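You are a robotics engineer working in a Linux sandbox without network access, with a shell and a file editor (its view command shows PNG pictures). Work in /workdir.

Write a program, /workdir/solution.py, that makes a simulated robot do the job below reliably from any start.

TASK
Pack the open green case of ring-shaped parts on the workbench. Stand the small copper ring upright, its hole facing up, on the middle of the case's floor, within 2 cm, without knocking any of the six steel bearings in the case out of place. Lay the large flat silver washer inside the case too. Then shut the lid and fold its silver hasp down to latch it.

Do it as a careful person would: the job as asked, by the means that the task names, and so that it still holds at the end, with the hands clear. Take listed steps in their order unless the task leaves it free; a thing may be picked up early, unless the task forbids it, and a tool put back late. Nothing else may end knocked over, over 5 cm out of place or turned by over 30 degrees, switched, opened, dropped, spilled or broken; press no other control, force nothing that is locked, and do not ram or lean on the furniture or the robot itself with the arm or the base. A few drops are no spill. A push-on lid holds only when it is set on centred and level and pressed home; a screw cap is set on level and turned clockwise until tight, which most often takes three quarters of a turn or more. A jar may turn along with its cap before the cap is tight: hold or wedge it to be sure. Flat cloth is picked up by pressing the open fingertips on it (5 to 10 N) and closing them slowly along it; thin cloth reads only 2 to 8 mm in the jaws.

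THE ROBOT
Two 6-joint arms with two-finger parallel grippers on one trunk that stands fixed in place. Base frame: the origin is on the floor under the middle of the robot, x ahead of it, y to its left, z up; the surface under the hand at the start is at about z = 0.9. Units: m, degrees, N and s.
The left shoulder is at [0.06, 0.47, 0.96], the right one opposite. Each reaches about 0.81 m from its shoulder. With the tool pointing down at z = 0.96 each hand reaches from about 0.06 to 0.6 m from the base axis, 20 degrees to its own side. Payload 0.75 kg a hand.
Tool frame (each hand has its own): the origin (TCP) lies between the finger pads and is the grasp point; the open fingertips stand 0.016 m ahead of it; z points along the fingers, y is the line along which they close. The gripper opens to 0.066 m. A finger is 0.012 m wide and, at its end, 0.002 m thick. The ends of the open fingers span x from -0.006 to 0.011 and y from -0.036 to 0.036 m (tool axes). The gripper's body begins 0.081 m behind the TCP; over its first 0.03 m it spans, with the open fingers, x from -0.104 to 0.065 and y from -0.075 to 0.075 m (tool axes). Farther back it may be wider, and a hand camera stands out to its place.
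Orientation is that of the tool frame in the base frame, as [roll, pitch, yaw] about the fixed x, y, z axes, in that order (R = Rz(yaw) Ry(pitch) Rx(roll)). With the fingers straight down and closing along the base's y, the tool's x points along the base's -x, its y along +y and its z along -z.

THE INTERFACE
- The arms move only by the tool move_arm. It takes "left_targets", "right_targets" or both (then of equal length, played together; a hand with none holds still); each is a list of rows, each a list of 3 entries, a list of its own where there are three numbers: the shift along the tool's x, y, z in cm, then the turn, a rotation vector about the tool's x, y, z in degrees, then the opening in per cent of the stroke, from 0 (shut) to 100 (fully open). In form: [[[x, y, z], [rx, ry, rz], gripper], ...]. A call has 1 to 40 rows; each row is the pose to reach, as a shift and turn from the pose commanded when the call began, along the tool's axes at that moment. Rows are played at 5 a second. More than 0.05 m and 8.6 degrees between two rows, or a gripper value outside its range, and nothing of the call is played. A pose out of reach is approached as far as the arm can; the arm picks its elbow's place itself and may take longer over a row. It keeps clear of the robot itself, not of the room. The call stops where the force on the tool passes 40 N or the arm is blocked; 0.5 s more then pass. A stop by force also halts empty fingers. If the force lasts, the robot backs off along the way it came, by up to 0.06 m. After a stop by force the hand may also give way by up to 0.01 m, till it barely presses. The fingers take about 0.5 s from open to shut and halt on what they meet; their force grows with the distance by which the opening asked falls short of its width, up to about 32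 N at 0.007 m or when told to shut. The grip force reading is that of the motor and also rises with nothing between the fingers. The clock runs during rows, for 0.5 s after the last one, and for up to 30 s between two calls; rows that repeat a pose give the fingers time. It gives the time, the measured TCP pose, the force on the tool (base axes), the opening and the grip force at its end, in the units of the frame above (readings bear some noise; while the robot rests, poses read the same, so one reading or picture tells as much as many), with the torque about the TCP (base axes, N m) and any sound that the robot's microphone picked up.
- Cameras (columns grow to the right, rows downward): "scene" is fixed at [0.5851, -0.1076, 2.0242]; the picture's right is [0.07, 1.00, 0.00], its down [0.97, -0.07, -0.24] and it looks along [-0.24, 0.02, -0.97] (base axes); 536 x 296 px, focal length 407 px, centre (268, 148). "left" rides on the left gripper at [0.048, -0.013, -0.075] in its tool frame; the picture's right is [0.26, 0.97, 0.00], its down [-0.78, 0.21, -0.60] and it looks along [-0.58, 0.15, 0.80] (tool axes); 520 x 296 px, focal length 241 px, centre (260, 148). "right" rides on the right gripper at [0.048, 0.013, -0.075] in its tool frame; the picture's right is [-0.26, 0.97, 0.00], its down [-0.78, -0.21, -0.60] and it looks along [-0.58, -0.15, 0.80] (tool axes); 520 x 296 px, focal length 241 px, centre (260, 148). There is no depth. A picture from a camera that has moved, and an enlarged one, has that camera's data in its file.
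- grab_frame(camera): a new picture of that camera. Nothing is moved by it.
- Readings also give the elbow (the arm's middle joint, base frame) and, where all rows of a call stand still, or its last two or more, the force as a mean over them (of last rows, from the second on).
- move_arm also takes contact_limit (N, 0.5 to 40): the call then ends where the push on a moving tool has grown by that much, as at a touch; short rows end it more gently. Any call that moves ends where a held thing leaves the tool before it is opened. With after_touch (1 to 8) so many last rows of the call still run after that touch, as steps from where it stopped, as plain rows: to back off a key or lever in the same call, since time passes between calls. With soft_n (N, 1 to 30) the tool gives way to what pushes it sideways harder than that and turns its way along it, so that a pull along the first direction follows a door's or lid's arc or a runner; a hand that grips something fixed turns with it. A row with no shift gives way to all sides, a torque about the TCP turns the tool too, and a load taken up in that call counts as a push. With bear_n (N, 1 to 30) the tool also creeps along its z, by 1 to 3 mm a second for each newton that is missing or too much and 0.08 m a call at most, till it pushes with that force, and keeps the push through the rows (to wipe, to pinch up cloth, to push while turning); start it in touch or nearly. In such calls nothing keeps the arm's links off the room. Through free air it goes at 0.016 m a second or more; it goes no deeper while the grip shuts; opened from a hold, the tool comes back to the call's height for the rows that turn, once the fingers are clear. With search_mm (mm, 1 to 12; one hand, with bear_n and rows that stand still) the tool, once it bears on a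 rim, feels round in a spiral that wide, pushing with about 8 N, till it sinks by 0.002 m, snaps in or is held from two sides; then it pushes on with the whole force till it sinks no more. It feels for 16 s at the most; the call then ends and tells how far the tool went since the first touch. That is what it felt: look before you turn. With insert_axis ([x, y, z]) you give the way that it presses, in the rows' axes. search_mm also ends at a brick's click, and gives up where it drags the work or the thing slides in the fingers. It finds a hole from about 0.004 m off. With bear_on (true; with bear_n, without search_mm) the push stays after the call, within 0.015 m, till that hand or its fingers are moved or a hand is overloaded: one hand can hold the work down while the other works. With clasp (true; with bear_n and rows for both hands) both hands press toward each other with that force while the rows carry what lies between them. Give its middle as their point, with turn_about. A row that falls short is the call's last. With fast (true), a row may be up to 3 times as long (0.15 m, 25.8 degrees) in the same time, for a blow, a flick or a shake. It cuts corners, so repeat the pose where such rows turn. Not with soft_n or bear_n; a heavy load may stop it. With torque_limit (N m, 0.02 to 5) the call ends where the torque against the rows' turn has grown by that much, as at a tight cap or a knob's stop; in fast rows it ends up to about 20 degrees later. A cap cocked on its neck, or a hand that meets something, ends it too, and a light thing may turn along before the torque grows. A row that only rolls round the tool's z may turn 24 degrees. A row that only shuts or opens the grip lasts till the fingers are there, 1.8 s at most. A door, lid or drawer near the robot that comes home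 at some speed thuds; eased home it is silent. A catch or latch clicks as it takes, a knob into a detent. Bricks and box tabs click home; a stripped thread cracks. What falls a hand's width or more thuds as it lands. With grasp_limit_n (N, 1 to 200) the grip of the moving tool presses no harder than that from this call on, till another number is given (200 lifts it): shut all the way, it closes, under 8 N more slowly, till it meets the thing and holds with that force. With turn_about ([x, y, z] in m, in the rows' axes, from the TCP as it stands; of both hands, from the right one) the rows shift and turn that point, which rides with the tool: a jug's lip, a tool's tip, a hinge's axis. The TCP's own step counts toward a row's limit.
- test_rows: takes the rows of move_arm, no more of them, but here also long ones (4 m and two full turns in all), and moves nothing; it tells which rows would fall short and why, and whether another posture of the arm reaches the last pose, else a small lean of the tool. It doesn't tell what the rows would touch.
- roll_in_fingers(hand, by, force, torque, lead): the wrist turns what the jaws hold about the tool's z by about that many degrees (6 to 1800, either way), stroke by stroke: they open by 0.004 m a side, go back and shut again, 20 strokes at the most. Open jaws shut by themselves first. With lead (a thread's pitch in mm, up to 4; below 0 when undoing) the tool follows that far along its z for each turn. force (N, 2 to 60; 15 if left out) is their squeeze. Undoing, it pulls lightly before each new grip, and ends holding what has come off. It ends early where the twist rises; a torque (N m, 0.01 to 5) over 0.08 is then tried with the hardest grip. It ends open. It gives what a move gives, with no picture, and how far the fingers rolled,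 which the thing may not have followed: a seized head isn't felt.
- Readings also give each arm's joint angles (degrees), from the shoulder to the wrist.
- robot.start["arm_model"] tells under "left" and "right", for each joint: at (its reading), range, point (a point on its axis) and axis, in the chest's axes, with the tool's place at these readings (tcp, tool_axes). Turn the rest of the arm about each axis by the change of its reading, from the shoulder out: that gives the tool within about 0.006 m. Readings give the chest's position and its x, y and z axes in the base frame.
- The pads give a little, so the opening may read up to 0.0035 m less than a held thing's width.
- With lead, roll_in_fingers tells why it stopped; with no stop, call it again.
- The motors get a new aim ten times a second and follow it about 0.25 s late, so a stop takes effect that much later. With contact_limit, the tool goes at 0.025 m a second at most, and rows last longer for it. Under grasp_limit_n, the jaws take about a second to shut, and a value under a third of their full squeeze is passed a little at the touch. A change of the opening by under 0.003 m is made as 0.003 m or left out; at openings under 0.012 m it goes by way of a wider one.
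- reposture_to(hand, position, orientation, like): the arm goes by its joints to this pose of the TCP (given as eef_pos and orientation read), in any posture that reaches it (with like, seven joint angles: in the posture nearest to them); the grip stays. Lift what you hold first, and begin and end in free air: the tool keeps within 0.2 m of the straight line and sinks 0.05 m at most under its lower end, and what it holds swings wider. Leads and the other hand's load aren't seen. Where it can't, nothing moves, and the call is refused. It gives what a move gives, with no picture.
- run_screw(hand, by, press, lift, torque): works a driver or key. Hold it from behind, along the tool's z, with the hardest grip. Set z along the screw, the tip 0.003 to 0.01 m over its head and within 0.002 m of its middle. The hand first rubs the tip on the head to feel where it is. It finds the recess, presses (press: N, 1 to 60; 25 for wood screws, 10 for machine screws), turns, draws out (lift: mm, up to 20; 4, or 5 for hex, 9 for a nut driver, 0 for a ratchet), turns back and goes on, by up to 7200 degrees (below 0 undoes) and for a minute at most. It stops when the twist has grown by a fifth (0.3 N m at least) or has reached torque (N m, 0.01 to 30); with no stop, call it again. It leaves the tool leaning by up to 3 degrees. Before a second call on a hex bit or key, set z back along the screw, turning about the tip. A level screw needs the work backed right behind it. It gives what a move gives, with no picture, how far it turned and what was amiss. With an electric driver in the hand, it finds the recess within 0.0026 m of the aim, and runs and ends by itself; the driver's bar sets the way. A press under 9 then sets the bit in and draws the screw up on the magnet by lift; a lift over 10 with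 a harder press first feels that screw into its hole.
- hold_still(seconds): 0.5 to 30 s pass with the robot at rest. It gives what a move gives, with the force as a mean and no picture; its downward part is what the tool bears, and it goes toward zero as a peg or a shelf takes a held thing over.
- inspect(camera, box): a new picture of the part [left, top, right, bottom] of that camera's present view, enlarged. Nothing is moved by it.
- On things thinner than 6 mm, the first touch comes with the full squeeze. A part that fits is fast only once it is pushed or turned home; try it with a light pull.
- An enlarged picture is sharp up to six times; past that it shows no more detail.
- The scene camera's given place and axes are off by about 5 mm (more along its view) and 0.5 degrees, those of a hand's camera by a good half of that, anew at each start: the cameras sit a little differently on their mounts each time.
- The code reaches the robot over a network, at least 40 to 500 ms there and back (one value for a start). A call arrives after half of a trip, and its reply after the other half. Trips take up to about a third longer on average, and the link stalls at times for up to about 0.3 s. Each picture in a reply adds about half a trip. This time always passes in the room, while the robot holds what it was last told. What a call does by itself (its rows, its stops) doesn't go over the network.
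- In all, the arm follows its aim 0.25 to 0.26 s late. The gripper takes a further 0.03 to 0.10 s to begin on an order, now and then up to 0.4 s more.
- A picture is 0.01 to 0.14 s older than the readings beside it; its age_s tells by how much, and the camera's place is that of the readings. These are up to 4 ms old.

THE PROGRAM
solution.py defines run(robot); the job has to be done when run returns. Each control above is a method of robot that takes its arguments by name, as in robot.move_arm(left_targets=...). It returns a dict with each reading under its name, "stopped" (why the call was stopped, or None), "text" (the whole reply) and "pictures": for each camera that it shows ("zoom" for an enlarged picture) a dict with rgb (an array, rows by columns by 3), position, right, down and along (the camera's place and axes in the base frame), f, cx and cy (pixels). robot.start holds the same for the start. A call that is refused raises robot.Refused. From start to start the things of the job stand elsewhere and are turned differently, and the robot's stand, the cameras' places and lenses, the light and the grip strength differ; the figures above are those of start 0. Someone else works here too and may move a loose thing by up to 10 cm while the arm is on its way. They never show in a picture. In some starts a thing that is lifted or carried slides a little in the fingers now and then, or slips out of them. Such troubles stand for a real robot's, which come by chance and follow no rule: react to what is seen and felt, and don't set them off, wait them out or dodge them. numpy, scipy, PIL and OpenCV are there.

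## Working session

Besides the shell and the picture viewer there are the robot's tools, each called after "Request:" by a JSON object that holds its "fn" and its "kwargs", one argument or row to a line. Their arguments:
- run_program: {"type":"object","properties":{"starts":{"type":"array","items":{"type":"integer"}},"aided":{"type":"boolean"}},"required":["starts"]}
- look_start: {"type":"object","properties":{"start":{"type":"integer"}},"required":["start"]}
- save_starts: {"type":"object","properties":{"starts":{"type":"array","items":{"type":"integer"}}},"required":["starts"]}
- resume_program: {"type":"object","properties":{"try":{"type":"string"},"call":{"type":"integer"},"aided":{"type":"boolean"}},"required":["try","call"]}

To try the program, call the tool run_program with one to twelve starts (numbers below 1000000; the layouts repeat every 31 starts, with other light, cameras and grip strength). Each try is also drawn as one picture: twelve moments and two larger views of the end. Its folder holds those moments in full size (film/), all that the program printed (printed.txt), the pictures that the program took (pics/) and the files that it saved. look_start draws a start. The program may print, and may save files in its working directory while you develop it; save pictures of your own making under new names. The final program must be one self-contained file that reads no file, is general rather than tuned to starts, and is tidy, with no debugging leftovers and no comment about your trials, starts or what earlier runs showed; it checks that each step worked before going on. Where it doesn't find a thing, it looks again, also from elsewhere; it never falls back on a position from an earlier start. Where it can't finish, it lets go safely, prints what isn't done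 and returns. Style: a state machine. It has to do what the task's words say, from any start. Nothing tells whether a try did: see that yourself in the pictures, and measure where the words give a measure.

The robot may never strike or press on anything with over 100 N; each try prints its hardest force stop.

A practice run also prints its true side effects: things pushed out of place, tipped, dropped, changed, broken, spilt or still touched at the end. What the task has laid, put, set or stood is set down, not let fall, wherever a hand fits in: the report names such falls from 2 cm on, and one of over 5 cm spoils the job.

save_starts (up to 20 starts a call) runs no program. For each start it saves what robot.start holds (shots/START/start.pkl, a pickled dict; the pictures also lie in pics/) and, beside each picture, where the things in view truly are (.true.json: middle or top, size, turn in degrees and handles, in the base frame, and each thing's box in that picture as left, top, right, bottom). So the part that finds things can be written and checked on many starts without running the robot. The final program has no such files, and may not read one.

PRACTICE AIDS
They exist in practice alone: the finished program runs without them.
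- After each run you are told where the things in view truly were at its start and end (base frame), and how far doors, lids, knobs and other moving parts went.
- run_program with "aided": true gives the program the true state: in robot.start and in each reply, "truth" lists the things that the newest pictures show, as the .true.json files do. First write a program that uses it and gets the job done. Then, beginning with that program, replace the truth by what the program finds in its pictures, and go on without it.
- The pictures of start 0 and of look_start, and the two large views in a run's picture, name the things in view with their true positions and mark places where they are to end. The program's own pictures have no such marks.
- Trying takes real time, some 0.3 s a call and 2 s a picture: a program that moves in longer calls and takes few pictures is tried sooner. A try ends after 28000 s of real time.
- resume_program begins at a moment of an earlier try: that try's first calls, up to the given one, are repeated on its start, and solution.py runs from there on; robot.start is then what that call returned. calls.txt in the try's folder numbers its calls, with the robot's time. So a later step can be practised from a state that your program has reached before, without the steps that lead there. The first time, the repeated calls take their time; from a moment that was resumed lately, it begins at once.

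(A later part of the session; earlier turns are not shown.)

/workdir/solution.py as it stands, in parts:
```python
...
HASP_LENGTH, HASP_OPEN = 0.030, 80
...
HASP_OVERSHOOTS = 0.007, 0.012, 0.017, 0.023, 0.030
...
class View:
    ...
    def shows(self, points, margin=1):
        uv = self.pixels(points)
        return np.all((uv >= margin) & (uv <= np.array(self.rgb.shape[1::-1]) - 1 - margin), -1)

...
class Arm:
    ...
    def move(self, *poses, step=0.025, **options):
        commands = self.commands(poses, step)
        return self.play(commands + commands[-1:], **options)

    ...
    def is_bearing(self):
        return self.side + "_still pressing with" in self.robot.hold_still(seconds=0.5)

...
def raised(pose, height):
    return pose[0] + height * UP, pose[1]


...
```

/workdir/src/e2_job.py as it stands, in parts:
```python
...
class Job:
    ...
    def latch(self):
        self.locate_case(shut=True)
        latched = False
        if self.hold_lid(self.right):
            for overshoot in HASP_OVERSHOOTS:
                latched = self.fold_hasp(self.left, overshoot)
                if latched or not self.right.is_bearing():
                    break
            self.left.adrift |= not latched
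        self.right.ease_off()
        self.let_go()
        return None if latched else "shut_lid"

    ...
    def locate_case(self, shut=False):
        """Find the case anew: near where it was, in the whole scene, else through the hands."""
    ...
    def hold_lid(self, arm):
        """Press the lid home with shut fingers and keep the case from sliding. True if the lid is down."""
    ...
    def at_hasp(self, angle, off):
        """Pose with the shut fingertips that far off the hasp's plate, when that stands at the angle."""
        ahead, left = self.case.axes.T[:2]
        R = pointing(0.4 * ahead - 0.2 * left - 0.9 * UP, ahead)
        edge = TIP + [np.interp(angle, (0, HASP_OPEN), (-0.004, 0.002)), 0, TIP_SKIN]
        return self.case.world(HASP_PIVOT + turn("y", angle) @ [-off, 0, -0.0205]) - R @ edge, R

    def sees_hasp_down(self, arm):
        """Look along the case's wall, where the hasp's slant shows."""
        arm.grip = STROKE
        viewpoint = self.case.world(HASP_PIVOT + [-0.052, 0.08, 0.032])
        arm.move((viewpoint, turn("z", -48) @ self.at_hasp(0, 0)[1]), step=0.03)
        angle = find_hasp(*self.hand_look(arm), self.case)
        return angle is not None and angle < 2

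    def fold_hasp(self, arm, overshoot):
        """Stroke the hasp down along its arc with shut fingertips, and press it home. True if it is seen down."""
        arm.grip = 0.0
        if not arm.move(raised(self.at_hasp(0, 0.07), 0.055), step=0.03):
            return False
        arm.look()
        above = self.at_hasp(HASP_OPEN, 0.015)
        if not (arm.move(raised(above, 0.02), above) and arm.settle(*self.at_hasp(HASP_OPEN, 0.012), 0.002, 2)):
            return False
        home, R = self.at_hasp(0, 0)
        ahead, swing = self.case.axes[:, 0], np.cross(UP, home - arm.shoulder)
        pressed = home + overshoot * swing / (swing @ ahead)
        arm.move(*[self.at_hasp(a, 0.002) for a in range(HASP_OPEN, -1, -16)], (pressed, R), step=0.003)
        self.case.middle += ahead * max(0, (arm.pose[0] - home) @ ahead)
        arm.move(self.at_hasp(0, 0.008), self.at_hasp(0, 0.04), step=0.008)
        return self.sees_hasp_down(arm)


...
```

```bash
cd /workdir && cat src/c2_find.py src/d_arm.py
```

```text
class Part:
    """The ring or the washer: the place under its middle and, for a ring that lies, its axis' heading."""

    def __init__(self, foot, lying=None, clarity=0.0):
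        self.foot, self.lying, self.clarity = np.array(foot, float), lying, clarity


def on_bench(points, back_margin=0.0):
    return np.all((points[..., :2] > WORK_AREA[0]) & (points[..., :2] < np.subtract(WORK_AREA[1], (back_margin, 0))), -1)


def spokes(count=24):
    angles = np.arange(count) * 2 * np.pi / count
    return np.stack([np.cos(angles), np.sin(angles)], 1)


def shifted(image, cells):
    return np.roll(image, -np.round(cells).astype(int), (0, 1))


def tube(middle, axes, radius, length):
    """A cylinder along the last of the axes."""
    rim = radius * spokes(16) @ axes[:, :2].T
    return np.vstack([middle + rim + end * length / 2 * axes[:, 2] for end in (-1, 1)])


def ring_solid(part):
    if part.lying is None:
        return tube(part.foot + UP * RING_H / 2, np.eye(3), RING_R, RING_H)
    return tube(part.foot + UP * RING_R, turn("z", part.lying) @ turn("y", 90), RING_R, RING_H)


def standing_ring(view, light, foot):
    """The ring near foot whose bright rim and dark hole face up, or None."""
    cell, half = 0.0005, 50
    above = view.on_level(view.pixels(foot + UP * RING_H / 2), foot[2] + RING_H / 2)
    grid = level_grid(above - half * cell, (2 * half + 1,) * 2, foot[2] + RING_H, cell)
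    top = view.sample(light, grid)
    step = [shifted(top, u * 0.89 * RING_R / cell) - shifted(top, u * 0.64 * RING_R / cell) for u in spokes()]
    score = (np.percentile(step, 15, axis=0) + np.mean(step, 0))[25:-25, 25:-25] / 2
    i, j = np.unravel_index(np.argmax(score), score.shape)
    return Part(grid[i + 25, j + 25] - UP * RING_H, clarity=score[i, j]) if score[i, j] > 0.3 else None


def lying_ring(view, light, patch, ground):
    """The ring on its side that fills the patch, or None. Its axis runs along the streaks of light on it."""
    hull = cv2.convexHull(np.argwhere(patch)[:, ::-1].astype(np.int32))
    filled = cv2.fillConvexPoly(np.zeros(patch.shape, np.uint8), hull, 1) > 0
    middle = view.on_level(np.argwhere(filled).mean(0)[::-1], ground + RING_R)
    along, around = np.meshgrid(np.linspace(-0.3, 0.3, 7) * RING_H, np.linspace(-0.9, 0.9, 13))
    best, best_score = None, 0.0
    for heading in range(0, 180, 5):
        axis = turn("z", heading)[:, 0]
        across = unit(np.cross(axis, view.pos - middle))
        barrel = np.stack([along, RING_R * np.sin(around), RING_R * np.cos(around)], -1)
        shade = view.sample(light, middle + barrel @ np.stack([axis, across, np.cross(across, axis)]))
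        ring = Part(middle - UP * RING_R, heading)
        model = view.cover([ring_solid(ring)])
        overlap = (model & filled).sum() / (model | filled).sum()
        score = overlap - 0.5 * shade.std(1).mean() / (shade.std() + 0.03)
        if overlap > 0.6 and score > best_score:
            best, best_score = ring, score
    return best


def find_rings(view, hidden, case):
    """All copper patches of the ring's size and shape."""
    light, red, yellow = tones(cv2.GaussianBlur(view.rgb, (0, 0), 0.6))
    wood = ~hidden & (red > 0) & (yellow > 0.05)
    redder = red - (np.median(red[wood]) if wood.mean() > 0.1 else 0.15)
    copper = (redder > 0.2) & (yellow < 1.6 * red) & ~hidden
    per_mm = 0.001 * view.f / (view.pos[2] - BENCH_Z)
    count, labels, stats, centres = cv2.connectedComponentsWithStats(grow(copper, 3 + 2 * int(per_mm)).astype(np.uint8))
    rings = []
    for label in range(1, count):
        foot = view.on_level(centres[label], BENCH_Z + RING_H / 2)
        foot = view.on_level(centres[label], case.ground(foot) + RING_H / 2) - UP * RING_H / 2
        width = 2 * RING_R * view.f / np.linalg.norm(view.pos - foot)
        if not (on_bench(foot, 0.06) and 8 < width and 0.6 * width < stats[label, 2:4].max() < 2 * width + 3):
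            continue
        patch = copper & (labels == label)
        ring = standing_ring(view, light, foot)
        if ring is None or np.mean(grow(view.cover([ring_solid(ring)]), 3 + int(width / 8))[patch]) < 0.85:
            whole = not grow(patch, 5)[hidden].any() and view.shows(foot, 0.6 * width)
            ring = lying_ring(view, light, patch, foot[2]) if whole and redder[patch].max() > 0.35 else None
        if ring is not None:
            rings.append(ring)
    return rings


class Edges:
    """The edges of light and colour on a level grid of millimetres."""

    def __init__(self, view, grid, valid):
        light, self.red, yellow = (view.sample(tone, grid) for tone in tones(cv2.GaussianBlur(view.rgb, (0, 0), 0.7)))
        di, dj = np.gradient(np.stack([light, 2.5 * self.red, 1.5 * yellow], -1), axis=(0, 1))
        weight = ~grow(~valid, 3)
        self.even, self.mixed, self.total = (cv2.GaussianBlur(t.sum(-1) * weight, (0, 0), 0.8)
                                             for t in (di * di - dj * dj, 2 * di * dj, di * di + dj * dj))

    def circle(self, radius):
        """For each spoke, the strength of the edge that runs round every cell at that radius."""
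        radial = [shifted((c * c - s * s) * self.even + 2 * c * s * self.mixed, 1000 * radius * np.array([c, s]))
                  for c, s in spokes()]
        return np.sqrt(np.maximum(radial, 0))


def in_sight(view, hidden, grid):
    return view.shows(grid) & (view.sample(hidden.astype(np.float32), grid) < 0.01)


def find_washers(view, hidden, case, around, level, radius):
    """Plain grey discs of the washer's size with a hole, within radius of around; the clearest first."""
    half = int(1000 * radius) + 20
    grid = level_grid(around - half / 1000, (2 * half + 1,) * 2, level + WASHER_H)
    valid = in_sight(view, hidden, grid) & on_bench(grid)
    if valid.sum() < 1000:
        return []
    (i0, j0), (i1, j1) = np.argwhere(valid).min(0), np.argwhere(valid).max(0) + 1
    grid, valid = grid[i0:i1, j0:j1], valid[i0:i1, j0:j1]
    edges = Edges(view, grid, valid)
    rim = np.sort(edges.circle(0.98 * WASHER_R), 0)[4:12].mean(0)
    face = np.sqrt(np.median([shifted(edges.total, 600 * WASHER_R * u) for u in spokes(12)], 0))
    score = rim / (face + 0.006) * valid
    washers = []
    for _ in range(4):
        i, j = np.unravel_index(np.argmax(score), score.shape)
        if score[i, j] < 1.2:
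            break
        distance = apart(grid, grid[i, j])
        holed = np.sqrt(edges.total[distance < 0.005].mean()) > 1.8 * (face[i, j] + 0.006)
        if holed and abs(np.median(edges.red[valid & (distance < WASHER_R - 0.003)])) < 0.22:
            top = view.on_level(view.pixels(grid[i, j]), case.ground(grid[i, j]) + WASHER_H)
            washers.append(Part(top - UP * WASHER_H, clarity=score[i, j]))
        score[distance < 2 * WASHER_R] = 0
    return washers


def find_bearings(view, hidden, case):
    """Middles of the nested circles of a bearing's size on the case's floor, in the case's own axes."""
    local = level_grid((-CASE_X, -CASE_Y), (int(2000 * CASE_X), int(2000 * CASE_Y)), FLOOR_Z + BEARING_H)
    grid = case.world(local)
    over_wall = case.holds(view.on_level(view.pixels(grid), BENCH_Z + CASE_H))
    edges = Edges(view, grid, in_sight(view, hidden, grid) & case.holds(grid) & over_wall)
    rings = np.mean([edges.circle(share * BEARING_R) for share in (0.4, 0.6, 0.8, 1.0)], 0)
    score = np.sort(rings, 0)[2:10].mean(0) * case.holds(grid, 0.7 * BEARING_R)
    least, bearings = max(0.05, 0.25 * score.max()), []
    while score.max() > least:
        bearings.append(local[np.unravel_index(np.argmax(score), score.shape)])
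        score[apart(local, bearings[-1]) < 2 * BEARING_R] = 0
    return bearings


def find_hasp(view, hidden, case):
    """The angle of a hasp that is nearly down, from its outline on the green wall; None if that does not fit."""
    light, green = tones(view.rgb)[0], is_green(view.rgb)
    reach = grow(view.cover(case.hasp_solids(0)), 41) & ~hidden
    if not (reach & green).any():
        return None
    metal = enlarge((~green & (light > np.median(light[reach & green]) - 0.3)).astype(np.float32), 2) > 0.5
    count, labels = cv2.connectedComponents(without_specks(metal, 5).astype(np.uint8))
    patches = [labels == label for label in range(1, count) if reach[labels[::2, ::2] == label].all()]
    pixels = outline_of(max(patches, key=np.sum), 2)[::2] if patches else []
    if len(pixels) < 50:
        return None
    sideways = view.axes[:, :2]
    fit, miss = fit_outline(view, pixels, lambda p: [solid + sideways @ p[1:] for solid in case.hasp_solids(p[0])],
                            (5, 0, 0), np.array([5, 0.002, 0.002]), (8, 3, 1))
    return fit[0] if np.mean(miss < 1.5) > 0.7 else None


def find_clutter(bench):
    """Cells of the map that are neither wood nor the green case."""
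    light, red, yellow = tones(cv2.GaussianBlur(bench.rgb, (0, 0), 1.2))
    known = bench.seen & on_bench(bench.grid) & ~grow(is_green(bench.rgb), 9)
    if not known.any():
        return known
    light, red, yellow = (tone - np.median(tone[known]) for tone in (light, red, yellow))
    odd = known & ((np.abs(red) > 0.17) | (yellow > 0.3) | (yellow < -0.2) & (light < -0.5))
    _, labels, stats, _ = cv2.connectedComponentsWithStats(grow(odd, 5).astype(np.uint8))
    return odd & (stats[:, 2:4].max(1) > 22)[labels]


# ---------------------------------------------------------------- arms

def finger_solids(opening, length):
    """The last length of both fingers (tool axes)."""
    solids = []
    for side in (-1, 1):
        parts = []
        for back, thick in ((0.0, 0.002), (min(length, 0.03), 0.002 + 0.56 * min(length, 0.03)),
                            (length, 0.002 + min(0.56 * length, 0.03))):
            half = TIP_HALF + 0.175 * back
            parts.append(box((TIP[0] - half, TIP[0] + half), side * (opening / 2 + np.array([0, thick])),
                             (TIP[2] - back,)))
        solids.append(np.concatenate(parts))
    return solids


def hand_solids(p, R, opening):
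    """Fingers, their rail, the bracket, the camera and the motor."""
    parts = finger_solids(opening, 0.06) + [
        box((-0.02, 0.025), np.array([-1, 1]) * (opening / 2 + 0.038), (-0.081, -0.044)),
        box((-0.03, 0.036), (-0.075, 0.075), (-0.11, -0.081)),
        box((-0.118, -0.03), (-0.024, 0.024), (-0.15, -0.085)),
        box((0.036, 0.065), (-0.035, 0.035), (-0.1, -0.063)),
        box((-0.035, 0.035), (-0.035, 0.035), (-0.23, -0.11))]
    return [p + part @ R.T for part in parts]


class Chain:
    """Kinematics of one arm."""

    def __init__(self, model, chest):
        self.used = [i for i, axis in enumerate(model["axis"]) if np.any(axis)]
        self.zero = np.radians(model["at"])[self.used]
        self.limits = np.radians(model["range"])[self.used]
        self.axes = np.array([unit(np.array(model["axis"][i])) for i in self.used])
        self.points = np.array(model["point"])[self.used] + chest
        self.tcp = np.array(model["tcp"]) + chest
        self.tool = Rot.from_matrix(np.transpose(model["tool_axes"])).as_matrix()

    def forward(self, q):
        """TCP, tool axes, the joints' points and the Jacobian."""
        R, t, axes, points = np.eye(3), np.zeros(3), [], []
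        for axis, point, Q in zip(self.axes, self.points, rotmat(self.axes * (q - self.zero)[:, None])):
            axes.append(R @ axis)
            points.append(R @ point + t)
            t, R = t + R @ (point - Q @ point), R @ Q
        tcp, axes, points = R @ self.tcp + t, np.array(axes), np.array(points)
        return tcp, R @ self.tool, points, np.vstack([np.cross(axes, tcp - points).T, axes.T])

    def inverse(self, p, R, q):
        for _ in range(12):
            tcp, axes, _, J = self.forward(q)
            miss = np.r_[p - tcp, rotvec(R @ axes.T)]
            if np.abs(miss).max() < 2e-5:
                break
            q = q + np.clip(np.linalg.solve(J.T @ J + 2e-5 * np.eye(6), J.T @ miss), -0.4, 0.4)
        return q, J

    def posture(self, p, R):
        """Joint angles for a pose, with the elbow up and the wrist bent forward."""
        wrist = p - WRIST_BACK * R[:, 2] - self.points[1]
        swing = np.arctan2(wrist[1], wrist[0]) * self.axes[0][2]
        q = np.array([swing, 0.3, 1.4, 0.0, 1.2, 0.0])
        q[5] = rotvec(R @ self.forward(q)[1].T) @ self.forward(q)[3][3:, 5]
        for _ in range(3):
            q, _ = self.inverse(p, R, q)
        if q[4] < 0:
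            q = q + [0, 0, 0, np.pi, -2 * q[4], np.pi]
        return (q + np.pi) % (2 * np.pi) - np.pi

    def allows(self, p, R):
        q = self.posture(p, R)
        within = np.all((q > self.limits[:, 0] + 0.1) & (q < self.limits[:, 1] - 0.1))
        return within and q[4] > 0.25 and np.linalg.norm(self.forward(q)[0] - p) < 0.002


class Offset:
    """Shift and turn from a hand's reading to its true pose on the map.

    It is put down to an offset in each joint and to the map's own shift and turn, fitted to all looks so far.
    """
    SPREAD = np.r_[np.radians([0.2, 0.4, 0.7, 1.8, 1.5, 1.8]), 0.02, 0.02, 0.003, 0.01]
    NOISE = np.repeat([0.001, 0.004], 3)

    def __init__(self, chain):
        self.chain = chain
        self.weight, self.evidence = np.diag(self.SPREAD ** -2.0), np.zeros(10)
        self.causes, self.unexplained = np.zeros(10), np.zeros(6)

    def effects(self, q):
        tcp, _, _, J = self.chain.forward(q)
        return np.c_[J, np.eye(6, 3), np.r_[np.cross(UP, tcp), UP]]

    def at(self, q):
        offset = self.effects(q) @ self.causes + self.unexplained
        return offset[:3], rotmat(offset[3:])

    def learn(self, q, shift, twist):
        offset, effects = np.r_[shift, rotvec(twist)], self.effects(q)
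        self.weight += effects.T / self.NOISE ** 2 @ effects
        self.evidence += effects.T / self.NOISE ** 2 @ offset
        self.causes = np.linalg.solve(self.weight, self.evidence)
        self.unexplained = offset - effects @ self.causes


class Arm:
    """One arm, driven by true poses in the frame of the bench map."""

    def __init__(self, robot, side, bench):
        self.robot, self.side, self.bench = robot, side, bench
        self.chain = Chain(robot.start["arm_model"][side], np.array(robot.start["chest position"]))
        self.shoulder, self.offset, self.placed_at = self.chain.points[1], Offset(self.chain), None
        self.take_in(robot.start)
        self.aim, self.adrift = self.read, False
        self.rest = (self.shoulder + [0.15, 0, 0.2], tool_axes(0, 0))
        self.grip, self.taken_at = self.opening, None
        self.way, self.trim = np.zeros(6), np.zeros(6)
        given = View.of(robot.start["pictures"][side])
        p, R = self.read
        self.mount = (R.T @ (given.pos - p), R.T @ given.axes)
        self.mount_known = False
        self.calibrate_mount(given)

    def take_in(self, reply):
        side = self.side
        self.read = (np.array(reply[side + "_eef_pos"], float), turn("xyz", reply[side + "_orientation"]))
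        self.joints = np.radians(reply[side + "_joint angles"])[self.chain.used]
        self.shift, self.twist = self.offset.at(self.joints)
        self.opening = reply[side + "_opening"]

    @property
    def pose(self):
        return self.read[0] + self.shift, self.twist @ self.read[1]

    @property
    def is_gripping(self):
        return self.grip == 0 and self.opening > 0.006

    def solids(self):
        joints = self.chain.forward(self.joints)[2] + self.shift
        cube = box(*[(-0.045, 0.045)] * 3)
        return hand_solids(*self.pose, self.opening) + [np.vstack([a + cube, b + cube]) for a, b in zip(joints, joints[1:])]

    def stretch(self, p, R):
        """Distance from the shoulder to the wrist."""
        return np.linalg.norm(p - self.shift - WRIST_BACK * R[:, 2] - self.shoulder)

    def bearing_of(self, point):
        return np.degrees(np.arctan2(*(point - self.shoulder)[1::-1]))

    def calibrate_mount(self, view):
        """Find the camera's true place on the hand from the outline of the fingertips."""
        view = view.placed(*self.mount)
        tips = finger_solids(self.opening, 0.012)
        near = grow(view.cover(tips), 41)
        red = view.rgb[..., 0]
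        level = 0.5 * (np.percentile(red[near], 8) + np.percentile(red[near], 70))
        pixels = outline_of(enlarge(red, 3) < level, 3)
        pixels = pixels[near[tuple(pixels.round().astype(int).T[::-1])]][::2]
        if len(pixels) < 50:
            return
        fingers = finger_solids(self.opening, 0.03)
        offset, miss = fit_outline(view, pixels, lambda x: [f - x for f in fingers], np.zeros(3), 0.001, (6, 2, 0.7))
        if np.mean(miss < 1.0) > 0.6 and np.linalg.norm(offset) < 0.013:
            self.mount, self.mount_known = (self.mount[0] + offset, self.mount[1]), True

    def hand_view(self, view):
        p, R = self.pose
        return view.placed(p + R @ self.mount[0], R @ self.mount[1])

    def unhidden(self, view):
        """Pixels of the hand's camera that the fingers leave free."""
        bulk = [box((-0.02, 0.03), side * (self.opening / 2 + np.array([0, 0.04])), (-0.06, -0.04)) for side in (-1, 1)]
        return ~grow(view.placed(*self.mount).cover(finger_solids(self.opening, 0.06) + bulk), 9)

    def look(self):
        """Take a picture and correct the hand's pose by it, if it shows enough of the bench."""
        view = View.of(self.robot.grab_frame(camera=self.side)["pictures"][self.side])
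        if not self.mount_known and self.opening > 0.03:
            self.calibrate_mount(view)
        free = self.unhidden(view) & ~grow(is_green(view.rgb), 7)
        moved = np.inf if self.placed_at is None else (
            np.linalg.norm(self.read[0] - self.placed_at[0])
            + 0.2 * np.linalg.norm(rotvec(self.read[1] @ self.placed_at[1].T)))
        doubt = np.minimum([0.016, 0.08], np.array([0.001, 0.004]) + moved * np.array([0.025, 0.1]))
        fix = self.bench.register(self.hand_view(view), free, self.pose[0], doubt)
        if fix is not None:
            self.shift, self.twist, self.placed_at = self.shift + fix[:3], rotmat(fix[3:]) @ self.twist, self.read
            self.offset.learn(self.joints, self.shift, self.twist)
        return self.hand_view(view)

    def lead(self, reach):
        """Joint angles by which the command runs ahead, against the joints' friction."""
        lead = 0.15 * self.way
        lead[1] = -4.1 * reach if self.way[1] < 0 else -0.1
        lead[2] = -0.5 if self.way[2] < 0 else 0.2
        return np.radians(lead) + self.trim

    def commands(self, poses, step):
        """Commanded poses, one a row, that take the hand through the true poses.

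        The TCP goes straight; over a wide turn the tool turns as even motions of the joints would turn it.
        """
        p0, R0 = self.read
        q, _ = self.chain.inverse(p0, R0, self.joints)
        result = []
        for p, R in poses:
            wide = np.linalg.norm(rotvec(R0.T @ R)) > 0.5
            q0, q1 = q, self.chain.posture(p - self.shift, R)
            shift, twist = self.offset.at(q1)
            p, R = p - shift, twist.T @ R
            swing = rotvec(R0.T @ R)
            angle = max(np.linalg.norm(swing), wide * np.abs(q1 - q0).max())
            count = int(max(np.linalg.norm(p - p0) / step, angle / min(4 * step, 0.125))) + 1
            for t in np.arange(1, count + 1) / count:
                pt = p0 + t * (p - p0)
                Rt = self.chain.forward(q0 + t * (q1 - q0))[1] if wide and t < 1 else R0 @ rotmat(t * swing)
                wrist = pt - WRIST_BACK * Rt[:, 2] - self.shoulder
                pt = pt - unit(wrist) * max(0, np.linalg.norm(wrist) - WRIST_REACH - 0.005)
                last, (q, J) = q, self.chain.inverse(pt, Rt, q)
                self.way = np.where(np.abs(q - last) > 0.001, np.sign(q - last), self.way)
                ahead = J @ self.lead(np.linalg.norm((pt - self.shoulder)[:2]))
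                result.append((pt + ahead[:3], rotmat(ahead[3:]) @ Rt))
            p0, R0 = p, R
        return result

    def play(self, commands, **options):
        """Send commanded poses as rows. False if the call was cut short."""
        rows, (p0, R0) = [], self.aim
        for p, R in commands:
            swing = rotvec(R0.T @ R)
            count = int(max(np.linalg.norm(p - p0) / 0.045, np.linalg.norm(swing) / 0.14)) + 1
            rows += [(p0 + t * (p - p0), R0 @ rotmat(t * swing)) for t in np.arange(1, count + 1) / count]
            p0, R0 = p, R
        percent = float(np.clip(100 * self.grip / STROKE, 0, 100))
        for first in range(0, len(rows), 40):
            part, (p0, R0) = rows[first:first + 40], self.aim
            targets = [[(R0.T @ (p - p0) * 100).tolist(), np.degrees(rotvec(R0.T @ R)).tolist(), percent]
                       for p, R in part]
            reply = self.robot.move_arm(**{self.side + "_targets": targets}, **options)
            self.take_in(reply)
            self.aim = part[-1]
            if reply["stopped"] or "out of reach" in reply["text"]:
                self.aim, self.way, self.trim, self.adrift = self.read, np.zeros(6), np.zeros(6), True
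                return False
        return True

    def move(self, *poses, step=0.025, **options):
        commands = self.commands(poses, step)
        return self.play(commands + commands[-1:], **options)

    def press_line(self):
        """Down, and a little toward the shoulder, as the soft arm spreads under a load."""
        return unit(-UP - 0.12 * turn("z", self.bearing_of(self.read[0]))[:, 0])

    def bear_down(self, newtons):
        """Press, and keep pressing till the hand is moved."""
        self.adrift = True
        self.play([self.aim] * 8, bear_n=newtons, bear_on=True, insert_axis=(self.aim[1].T @ self.press_line()).tolist())

    def is_bearing(self):
        return self.side + "_still pressing with" in self.robot.hold_still(seconds=0.5)

    def ease_off(self):
        """Lift the hand from a press, whose command may have crept 0.08 m into the work."""
        self.move((self.pose[0] - 0.11 * self.press_line(), self.pose[1]), step=0.012)

    def anchor(self):
        """In free air, make the commanded pose known again after a stop or a press has shifted it."""
        if self.adrift:
            p, R = self.read
            angles = Rot.from_matrix(R).as_euler("xyz", degrees=True)
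            self.take_in(self.robot.reposture_to(hand=self.side, position=p.tolist(), orientation=angles.tolist()))
            self.aim, self.way, self.trim, self.adrift = (p, R), np.zeros(6), np.zeros(6), False

    def settle(self, p, R, within=0.002, tries=3):
        """Work off what the soft joints leave between the hand and the pose, in free air."""
        for _ in range(tries):
            here, axes = self.pose
            miss = np.r_[p - here, rotvec(R @ axes.T)]
            if np.linalg.norm(miss * [1, 1, 0.3, 0.1, 0.1, 0.1]) < within:
                break
            J = self.chain.forward(self.joints)[3]
            change = np.linalg.solve(J.T @ J + 2e-5 * np.eye(6), J.T @ miss)
            gain = np.where(change * self.way < 0, 0.4, 0.9)
            self.trim = np.clip(self.trim + gain * change, -0.025, 0.025)
            if not self.move((p, R)):
                return False
        return True

    def set_grip(self, opening, **options):
        self.grip = opening
        return self.play([self.aim] * 2, **options)
```

```bash
cd /workdir && cat src/e1_plan.py; cat mk.sh; cat t_lat.py; cat dev/trace.py; cat sm.py
```

```text
# ---------------------------------------------------------------- planning

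@dataclass(frozen=True)
class Kind:
    """A kind of part: its size, the jaws' opening round it, the fingertips' height over its foot (at
    zero they press), and the heights over that from which the hand looks at it."""
    name: str
    radius: float
    height: float
    opening: float
    gap: float
    hovers: tuple

    def is_held(self, arm):
        return -0.008 < arm.opening - 2 * self.radius < 0.003

    def grasp(self, foot, heading, lean):
        """Pose of the hand whose fingers close on such a part."""
        R = tool_axes(heading, lean)
        if self.gap > 0:
            pinch = TIP - [0, 0, 0.005]
        else:
            pinch = TIP + [0.7 * TIP_HALF * np.clip(lean / 15, -1, 1), 0, 0]
        p = foot - R @ pinch
        p[2] = foot[2] + self.gap + tips_below(R, 0)
        return p, R


RING = Kind("ring", RING_R, RING_H, 0.038, 0.002, (0.026,))
WASHER = Kind("washer", WASHER_R, WASHER_H, 0.052, 0.0, (0.035, 0.012))


def tips_below(R, opening):
    """How far the lowest corner of the fingertips lies under the TCP."""
    return TIP_SKIN - min((finger @ R.T)[:, 2].min() for finger in finger_solids(opening, 0.03))


def raised(pose, height):
    return pose[0] + height * UP, pose[1]


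def overhead(pose):
    """The pose at the height at which the fingers and their load clear the case's walls."""
    return raised(pose, max(0, CARRY_Z - pose[0][2]))


def hand_cloud(opening):
    """Points all over the hand (tool axes)."""
    cloud = []
    for solid in hand_solids(np.zeros(3), np.eye(3), opening):
        spacing = 0.006 if solid[:, 2].max() > 0 else 0.016
        a, b = solid[np.array(np.triu_indices(len(solid), 1))]
        points = (a + np.linspace(0, 1, 13)[:, None, None] * (b - a)).reshape(-1, 3)
        cloud += [solid, points[np.unique((points / spacing).round(), axis=0, return_index=True)[1]]]
    return np.vstack(cloud)


def off_prism(across, along):
    """Signed distance from a prism, given those from its sides and from its ends."""
    return np.hypot(np.maximum(across, 0), np.maximum(along, 0)) + np.minimum(np.maximum(across, along), 0)


def off_rectangle(points, half):
    return off_prism(*(np.abs(points[:, :2]) - half).T)


def crowding(distances, wanted):
    """Cost of coming nearer than wanted, steep where things would touch."""
    nearest = distances.min()
    return 4 * max(0, 1 - nearest / wanted) ** 2 + 5000 * max(0, 0.003 - nearest)


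@dataclass
class Plan:
    """How an arm takes a part and brings it by the gate to the goal; take and leave are heading and lean."""
    cost: float
    arm: Arm
    take: tuple
    leave: tuple
    goal: np.ndarray
    gate: np.ndarray = None


class Planner:
    """Chooses arm, heading and lean so that the hand keeps clear of the case and of what stands about."""
    LEANS = (-25, -15, 0, 10, 18, 25, 30, 35)
    HEADINGS = range(0, 360, 15)
    CLUTTER_H = 0.03

    def __init__(self, arms, case, back, clutter, bits, kind, part, failed):
        """From back on the bench may be full of tools. bits are the small things as (middle, radius, top);
        failed are the headings with which the part was missed before."""
        self.arms, self.case, self.back, self.bits = arms, case, back, bits
        self.kind, self.part, self.failed = kind, part, failed
        grid = level_grid(BenchMap.CORNER, BenchMap.SHAPE, BENCH_Z)
        free = ~clutter | (apart(grid, part.foot) < kind.radius + 0.01) | case.holds(grid)
        self.room = cv2.distanceTransform(free.astype(np.uint8), cv2.DIST_L2, 3) / 1000
        self.clouds = {"take": hand_cloud(kind.opening), "leave": hand_cloud(2 * kind.radius + 0.008)}

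    def off_walls(self, points):
        local = self.case.local(points)
        half = np.array([CASE_X, CASE_Y])
        across = np.maximum(off_rectangle(local, half), -off_rectangle(local, half - CASE_WALL))
        return off_prism(across, points[:, 2] - BENCH_Z - CASE_H)

    def off_lid(self, points):
        hinge, axes = self.case.lid_frame(self.case.lid)
        local = (points - hinge) @ axes - [CASE_X, 0, LID_T / 2]
        return off_prism(off_rectangle(local, (CASE_X, CASE_Y)), np.abs(local[:, 2]) - LID_T / 2)

    def off_small_things(self, points):
        cells = np.clip(((points[:, :2] - BenchMap.CORNER) * 1000).astype(int), 0, np.array(BenchMap.SHAPE) - 1)
        distances = [off_prism(self.room[tuple(cells.T)], points[:, 2] - BENCH_Z - self.CLUTTER_H)]
        distances += [off_prism(apart(points, middle) - radius, points[:, 2] - top) for middle, radius, top in self.bits]
        return np.min(distances, 0)

    def cost(self, arm, stage, foot, heading, lean):
        p, R = self.kind.grasp(foot, heading, lean)
        high = overhead((p, R))[0]
        stretch = arm.stretch(high, R)
        roll = abs((heading - arm.bearing_of(p - WRIST_BACK * R[:, 2]) + 180) % 360 - 180)
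        if stretch > WRIST_REACH or stretch < 0.22 or roll > 160:
            return np.inf
        points = p + self.clouds[stage] @ R.T
        body = points[self.clouds[stage][:, 2] < -0.04]
        way = np.vstack([points] + [body + high - p - [back, 0, 0] for back in (0, 0.03, 0.06)])
        beyond = np.maximum(points[:, 0] - self.back, 0) * np.minimum(points[:, 2] - BENCH_Z, 0.15)
        repeats = sum(stage == "take" and np.cos(np.radians(heading - other)) > 0.8 for other in self.failed)
        return (crowding(self.off_walls(points), 0.018) + crowding(self.off_lid(way), 0.025)
                + crowding(self.off_small_things(points[points[:, 2] < BENCH_Z + 0.06]), 0.018)
                + crowding(body[:, 2] - foot[2], 0.025) + 2500 * beyond.max()
                + (max(0, stretch - 0.54) / 0.04) ** 2 + (roll / 130) ** 2 + (lean / 35) ** 2 + 2 * repeats)

    def best(self, arm, stage, foot, lean, headings):
        """Cost and (heading, lean) of the best pose that the joints allow."""
        for cost, heading in sorted((self.cost(arm, stage, foot, heading, lean), heading) for heading in headings):
            if cost < np.inf and arm.chain.allows(*self.kind.grasp(foot, heading, lean)):
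                return cost, (heading, lean)
        return np.inf, None

    def grips(self):
        """Headings and lean to take the part, lean to leave it, and a cost.

        A ring that lies is tipped upright between the two leans, or else only brought into the open.
        """
        if self.part.lying is None:
            return [(self.HEADINGS, lean, lean, 0) for lean in self.LEANS]
        square = self.part.lying + np.arange(0, 360, 90)
        return ([(square[::2], lean, lean - np.sign(lean) * 66, 0) for lean in (-35, -28, 28, 35)]
                + [(square, lean, lean, 8) for lean in self.LEANS])

    def carry(self, goal):
        """The best way for one arm to move the part to the goal, or None."""
        plans = []
        for arm in self.arms:
            for headings, lean, final_lean, extra in self.grips():
                first, take = self.best(arm, "take", self.part.foot, lean, headings)
                if take is not None:
                    second, leave = self.best(arm, "leave", goal, final_lean, self.HEADINGS)
                    plans.append(Plan(first + second + extra, arm, take, leave, goal))
        return min((plan for plan in plans if plan.cost < np.inf), key=lambda plan: plan.cost, default=None)

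    def open_spot(self):
        """A free place on the bench beside the case that both arms reach well, near the part."""
        spots = level_grid((0.30, -0.3), (8, 31), BENCH_Z, 0.02).reshape(-1, 3)
        room = np.min([self.off_walls(spots), self.off_lid(spots + 0.1 * UP), self.off_small_things(spots)], 0)
        far = np.max([apart(spots, arm.shoulder) for arm in self.arms], 0)
        cost = 30 * np.maximum(0.065 - room, 0) + 10 * np.maximum(far - 0.56, 0) + apart(spots, self.part.foot)
        return spots[np.argmin(cost + 10 * self.case.holds(spots))]

    def gate(self, plan):
        """The place over the case's wall from which the part gets to its goal without passing over anything."""
        def cost(gate):
            way = np.linspace(gate, plan.goal, 20)
            room = min((apart(way, middle).min() - radius for middle, radius, _ in self.bits), default=1)
            stretch = plan.arm.stretch(*overhead(self.kind.grasp(gate, *plan.leave)))
            length = apart(self.part.foot, gate) + apart(gate, plan.goal)
            return length + 20 * max(0, 0.022 - room) + 50 * max(0, stretch - WRIST_REACH + 0.01)

        if self.case.holds(self.part.foot) or not self.case.holds(plan.goal):
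            return plan.goal
        gates = [(0, -CASE_Y), (0, CASE_Y)] + [(-CASE_X, y) for y in np.linspace(-0.12, 0.12, 25)]
        return min((self.case.world([x, y, FLOOR_Z]) for x, y in gates), key=cost)

    def plan(self, goal):
        """Straight to the goal if one arm does that well, else to a place where the other arm takes over."""
        plan = self.carry(goal) if self.part.lying is None else None
        spot = self.open_spot()
        if plan is None or plan.cost > 9 and apart(spot, self.part.foot) > 0.03:
            relay = self.carry(spot)
            if plan is None or relay is not None and relay.cost + 6 < plan.cost:
                plan = relay
        if plan is not None:
            plan.gate = self.gate(plan)
        return plan

#!/bin/bash
cd /workdir; cat src/[a-e]*.py dev/trace.py "$@" > solution.py
import sys,glob,pickle,re,numpy as np
np.set_printoptions(precision=0,suppress=True,linewidth=200)
for run in sorted(sum([glob.glob('runs/%s*'%a) for a in sys.argv[1:]],[])):
    log=pickle.load(open(run+'/log.pkl','rb')); T=open(run+'/trace.txt').read()
    def tru(i,name,key='centre'): return [np.array(t[key]) for l in log[:i+1] for t in l[2].get('truth',[]) if t['name']==name and key in t][-1]
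    c0=tru(0,'bearing case lid')[1]; ref=np.array([0.449,round(c0*20)/20])
    o=[]
    for m in re.finditer(r'(\d+) t\d+ (shut_lid latch|look left (\w+)|find_hasp (\S+)|latch None)',T[T.index('shut_lid shut_lid'):]):
        i=int(m.group(1)); d=(tru(i,'bearing case lid')[:2]-ref)*1000
        o.append('%s%s'%({'s':'shut','f':'H%s/%.1f '%((m.group(4) or '')[:4],tru(i,'bearing case hasp','now'))}.get(m.group(2)[0],m.group(3) or 'end'),d))
    F=re.findall(r'bear_down .*\] (\[.*\])',T)
    print(run[5:],' '.join(o),F)


# ---- development only
import pickle as _pk, traceback as _tb
np.set_printoptions(precision=1, suppress=True, linewidth=170)
_T = []
def tr(*a): _T.append(' '.join(str(x) for x in a))
class Tap:
    def __init__(s, robot):
        s._r = robot; s.start = robot.start; s.Refused = robot.Refused; s.log = [('start', {}, robot.start)]; s.last = robot.start; s.seen = {}
    def __getattr__(s, name):
        def f(**k):
            try: r = getattr(s._r, name)(**k)
            except s.Refused as e: tr('   ! REFUSED', name, e); s.log.append((name, k, {'refused': str(e)})); raise
            s.log.append((name, k, r))
            if 't' in r: s.last = r
            for t in r.get('truth', []):
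                key = t['name'] + (str(np.round(np.array(t['centre'][:2]) / 0.012).astype(int)) if 'ball' in t['name'] else '')
                if any(w in t['name'] for w in ('ferrule', 'fender', 'case')) and 'centre' in t:
                    v = (np.round(np.array(t['centre']) * 1000).astype(int).tolist(), t.get('now', ''), t.get('tilt', ''))
                    if 'hasp' in key or 'lid' in key: v = round(t.get('now', 0))
                    if s.seen.get(key) != v: s.seen[key] = v; tr('   = truth', len(s.log) - 1, key, v)
            odd = [l for l in r['text'].split('\n') if not l.startswith(('left_', 'right_', 'chest', 't:', 'taken', 'left joints', 'right joints')) and 'times; it has' not in l]
            if odd: tr('   !', len(s.log) - 1, odd)
            return r
        return f
    def save(s): _pk.dump(s.log, open('log.pkl', 'wb'))
def _f(x):
    if isinstance(x, Part): return 'Part(%s %s %.2f)' % (x.foot * 1000, x.lying if x.lying is None else round(x.lying), x.clarity)
    if isinstance(x, Plan): return 'Plan(%.1f %s %s %s %s)' % (x.cost, x.arm.side, np.round(x.take), np.round(x.leave), np.r_[x.gate[:2], x.goal] * 1000)
    if isinstance(x, Case): return 'Case(%s %.1f %.1f)' % (x.middle[:2] * 1000, x.yaw, x.lid)
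    if isinstance(x, Kind): return x.name
    if isinstance(x, list): return '[' + ', '.join(map(_f, x)) + ']'
    if isinstance(x, np.ndarray): return str(x * 1000)
    return str(x)
_tap = [None]
def _wrap(owner, name, extra=None):
    f = owner[name] if isinstance(owner, dict) else getattr(owner, name)
    def g(*a, **k):
        r = f(*a, **k); tr(len(_tap[0].log) - 1, 't%.0f' % _tap[0].last['t'], name, extra(a, r) if extra else _f(r)); return r
    if isinstance(owner, dict): owner[name] = g
    else: setattr(owner, name, g)
for _n in ('survey', 'place_ring', 'place_washer', 'shut_lid', 'latch', 'take', 'carry', 'set_down', 'bearings_in_place', 'case_has_moved', 'hold_lid', 'fold_hasp'): _wrap(Job, _n)
_wrap(Job, 'sightings', lambda a, r: a[1].name + ' ' + _f(r)); _wrap(Planner, 'plan')
for _n in ('find_case', 'find_hasp'): _wrap(globals(), _n)
_wrap(globals(), 'find_bearings', lambda a, r: [np.round(b[:2] * 1000).astype(int).tolist() for b in r])
_wrap(Arm, 'look', lambda a, r: '%s %s %s %s mount %s' % (a[0].side, a[0].placed_at is not None and a[0].placed_at[0] is a[0].read[0], a[0].shift * 1000, np.degrees(rotvec(a[0].twist)), a[0].mount_known))
_wrap(Arm, 'move', lambda a, r: '%s %s to %s err %s %.1f F %s open %.1f' % (a[0].side[0], r, a[-1][0] * 1000, (a[0].pose[0] - a[-1][0]) * 1000, np.degrees(np.linalg.norm(rotvec(a[0].pose[1] @ a[-1][1].T))), np.array(_tap[0].last[a[0].side + '_contact_force']), a[0].opening * 1000))
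_wrap(Arm, 'set_grip', lambda a, r: 'open %.1f' % (a[0].opening * 1000)); _wrap(Arm, 'bear_down', lambda a, r: '%s %s' % (a[0].pose[0] * 1000, _tap[0].last[a[0].side + '_contact_force']))
_run = run
def run(robot):
    _tap[0] = t = Tap(robot)
    try: _run(t)
    except Exception: tr(_tb.format_exc()); raise
    finally: t.save(); open('trace.txt', 'w').write('\n'.join(_T) + '\n')
import sys,glob,pickle,re,numpy as np
np.set_printoptions(precision=0,suppress=True,linewidth=200)
nom=np.array([(x,y) for x in(-40,35) for y in(-80,0,80)])
for run in sorted(sum([glob.glob('runs/%s*'%a) for a in sys.argv[1:]],[])):
    try: log=pickle.load(open(run+'/log.pkl','rb')); T=open(run+'/trace.txt').read()
    except Exception as e: print(run,e); continue
    last={}; worst=0; cases=[]; hasp=None
    for n,k,r in log:
        tr=r.get('truth',[])
        c=[t for t in tr if t['name']=='bearing case']
        for t in tr:
            if t['name']=='bearing case hasp': hasp=t['now']
        if not c: continue
        C=np.array((c[0].get('centre') or c[0]['top'])[:2]); yaw=np.radians(c[0]['yaw']+90); cases.append(np.r_[C*1000,np.degrees(yaw)])
        M=np.array([[np.cos(yaw),np.sin(yaw)],[-np.sin(yaw),np.cos(yaw)]])
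        for t in tr:
            if t['name'] in('copper ferrule','fender washer'): last[t['name'][:6]]='%d,%d z%d t%d'%(*(M@(np.array(t['centre'][:2])-C)*1000),round(t['centre'][2]*1000),t['tilt'])
            if t['name']=='ball bearing': worst=max(worst,np.linalg.norm(M@(np.array(t['centre'][:2])-C)*1000-nom,axis=1).min())
    s='R %s W %s bear %.0f case %s hasp %.1f'%(last.get('copper'),last.get('fender'),worst,cases[-1]-cases[0],hasp) if len(cases)>3 else ''
    t=max(r.get('t',0) for n,k,r in log)
    print(run[5:],'t%.0f'%t,'plans',len(re.findall(' plan ',T)),'slip',T.count('left the tool'),'miss',T.count('take False'),'stops',len(re.findall('stopped|out of reach|REFUSED',T))-T.count('left the tool'),'nolook',len(re.findall(r'look \w+ False',T)),'moved',T.count('moved True'),'lid',T.count('shut_lid shut_lid'),'strokes',len(re.findall(r'fold_hasp',T)),s,'|',open(run+'/printed.txt').read().strip().replace('Done: the ring and the washer are in the case, the lid is shut and the hasp is latched.','ok')[-200:])
```

```bash
cd /workdir && python t_lat.py 031 030 029; ls runs | tail -30
```

```text
029_start11 shut[ 0. -1.] True[2. 1.] True[4. 2.] H-0.6/-0.0 [4. 2.] end[3. 0.] ['[4.1, 3.2, 31.6]']
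029_start26 shut[ 0. -1.] True[1. 1.] True[4. 2.] H-0.2/-0.0 [4. 2.] end[3. 0.] ['[6.9, 6.6, 29.2]']
029_start27 shut[ 0. -1.] True[ 0. -1.] True[ 3. -1.] H-1.3/-0.0 [ 3. -1.] end[-2. -9.] ['[11.7, 11.5, 24.5]']
029_start29 shut[ 0. -1.] True[1. 0.] True[11. -4.] H-0.2/0.0 [11. -4.] end[11. -4.] ['[8.2, 11.9, 29.8]']
030_start11 shut[ 0. -1.] True[2. 1.] True[3. 1.] H17.1/20.4 [3. 1.] True[3. 2.] True[4. 2.] H2.93/4.4 [4. 2.] True[4. 2.] True[4. 2.] H-0.8/-0.0 [4. 2.] end[4. 2.] ['[3.9, 3.4, 27.5]']
030_start27 shut[ 0. -1.] True[ 0. -1.] True[1. 0.] H-0.9/-0.0 [1. 0.] end[2. 0.] ['[10.0, 10.0, 22.9]']
030_start29 shut[ 0. -1.] True[1. 0.] True[4. 1.] H-0.5/-0.0 [4. 1.] end[4. 0.] ['[6.8, 10.3, 26.2]']
030_start30 shut[ 0. -1.] True[1. 1.] True[3. 2.] H2.84/2.6 [3. 2.] True[3. 2.] True[3. 2.] H0.35/-0.0 [3. 2.] end[3. 2.] ['[7.2, 8.1, 27.5]']
031_start155 shut[-1. -2.] True[-1. -2.] True[ 0. -2.] H4.68/4.0 [ 0. -2.] True[ 0. -2.] True[ 0. -2.] H0.10/-0.0 [ 0. -2.] end[ 0. -1.] ['[12.9, 12.3, 21.8]']
031_start156 shut[-1. -1.] True[0. 1.] True[1. 2.] H19.1/22.7 [1. 2.] True[1. 2.] True[2. 2.] H0.06/1.9 [2. 2.] end[2. 2.] ['[5.2, 2.8, 27.1]']
031_start157 shut[-2. -1.] True[-1.  1.] True[1. 2.] H1.48/-0.0 [1. 2.] end[1. 2.] ['[6.7, 7.6, 25.8]']
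031_start158 shut[ 0. -1.] True[1. 0.] True[2. 1.] H0.06/-0.0 [2. 1.] end[2. 1.] ['[6.3, 7.0, 24.2]']
031_start159 shut[ 0. -1.] True[ 0. -1.] True[1. 0.] H0.06/-0.0 [1. 0.] end[1. 0.] ['[10.3, 12.1, 23.0]']
031_start160 shut[ 0. -1.] True[ 0. -1.] True[ 0. -1.] H0.60/-0.0 [ 0. -1.] end[2. 1.] ['[12.8, 12.3, 21.1]']
031_start161 shut[ 0. -2.] True[1. 0.] True[3. 1.] H6.64/7.9 [3. 1.] True[3. 1.] True[3. 1.] H-1.0/-0.0 [3. 1.] end[3. 1.] ['[3.7, 1.5, 25.7]']
031_start162 shut[ 0. -2.] True[1. 0.] True[1. 1.] H-2.9/-0.0 [1. 1.] end[1. 1.] ['[6.7, 6.3, 25.9]']
031_start163 shut[ 0. -1.] True[ 0. -1.] True[0. 0.] H-0.6/-0.0 [0. 0.] end[2. 1.] ['[9.5, 10.2, 23.8]']
031_start164 shut[ 0. -1.] True[ 0. -1.] True[ 0. -1.] H0.62/-0.0 [ 0. -1.] end[1. 0.] ['[11.0, 11.1, 22.5]']
031_start165 shut[-1. -1.] True[ 0. -1.] True[0. 0.] H0.43/0.0 [0. 0.] end[0. 0.] ['[9.1, 11.3, 21.3]']
031_start185 shut[ 0. -1.] True[1. 1.] True[2. 1.] H2.19/-0.0 [2. 1.] True[2. 1.] True[3. 2.] H2.98/-0.0 [3. 2.] True[3. 2.] True[8. 0.] H3.01/-0.0 [8. 0.] True[8. 0.] True[17. -4.] H3.17/-0.0 [17. -4.] True[17. -4.] True[24. -9.] HNone/-0.0 [24. -9.] shut[15. -4.] True[15. -3.] True[17. -2.] H1.85/-0.0 [17. -2.] end[17. -2.] ['[6.0, 7.7, 26.8]', '[7.5, 7.5, 27.9]']
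024_start27
024_start28
024_start29
025_start27
026_start27
027_start11
027_start27
028_start11
028_start26
028_start29
029_start11
029_start26
029_start27
029_start29
030_start11
030_start27
030_start29
030_start30
031_start155
031_start156
031_start157
031_start158
031_start159
031_start160
031_start161
031_start162
031_start163
031_start164
031_start165
031_start185
```

```bash
cd /workdir && python - <<'E'
import re
p='src/e2_job.py'; s=open(p).read()
s=s.replace('''        self.locate_case(shut=True)
        latched = False
        if self.hold_lid(self.right):
            for overshoot in HASP_OVERSHOOTS:
                latched = self.fold_hasp(self.left, overshoot)
                if latched or not self.right.is_bearing():
''','''        """Press the hasp ever harder, till it is seen flush, or nearly flush and going no farther."""
        self.locate_case(shut=True)
        latched, angle = False, HASP_OPEN
        if self.hold_lid(self.right):
            for overshoot in HASP_OVERSHOOTS:
                before, angle = angle, self.fold_hasp(self.left, overshoot)
                latched = angle < 2 or before - 1 < angle < 5
                if latched or not self.right.is_bearing():
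''')
s=s.replace('''    def sees_hasp_down(self, arm):
        """Look along the case's wall, where the hasp's slant shows."""
''','''    def hasp_angle(self, arm):
        """Look along the case's wall, where the hasp's slant shows. It counts as open unless it is seen down."""
''')
s=s.replace('''        return angle is not None and angle < 2
''','''        return HASP_OPEN if angle is None else angle
''')
s=s.replace('''with shut fingertips, and press it home. True if it is seen down."""
        arm.grip = 0.0
        if not arm.move(raised(self.at_hasp(0, 0.07), 0.055), step=0.03):
            return False
''','''with shut fingertips, and press it home. Gives its angle then."""
        arm.grip = 0.0
        if not arm.move(raised(self.at_hasp(0, 0.07), 0.055), step=0.03):
            return HASP_OPEN
''')
s=s.replace('''0.012), 0.002, 2)):
            return False
        home, R''','''0.012), 0.002, 2)):
            return HASP_OPEN
        home, R''')
s=s.replace("return self.sees_hasp_down(arm)","return self.hasp_angle(arm)")
open(p,'w').write(s)
E
./mk.sh; grep -n "HASP_OPEN\|sees_hasp" src/*.py; python -c "import ast;ast.parse(open('solution.py').read())"
```

```text
src/a_head.py:25:HASP_LENGTH, HASP_OPEN = 0.030, 80
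src/e2_job.py:91:        latched, angle = False, HASP_OPEN
src/e2_job.py:424:        edge = TIP + [np.interp(angle, (0, HASP_OPEN), (-0.004, 0.002)), 0, TIP_SKIN]
src/e2_job.py:433:        return HASP_OPEN if angle is None else angle
src/e2_job.py:439:            return HASP_OPEN
src/e2_job.py:441:        above = self.at_hasp(HASP_OPEN, 0.015)
src/e2_job.py:442:        if not (arm.move(raised(above, 0.02), above) and arm.settle(*self.at_hasp(HASP_OPEN, 0.012), 0.002, 2)):
src/e2_job.py:443:            return HASP_OPEN
src/e2_job.py:447:        arm.move(*[self.at_hasp(a, 0.002) for a in range(HASP_OPEN, -1, -16)], (pressed, R), step=0.003)
```

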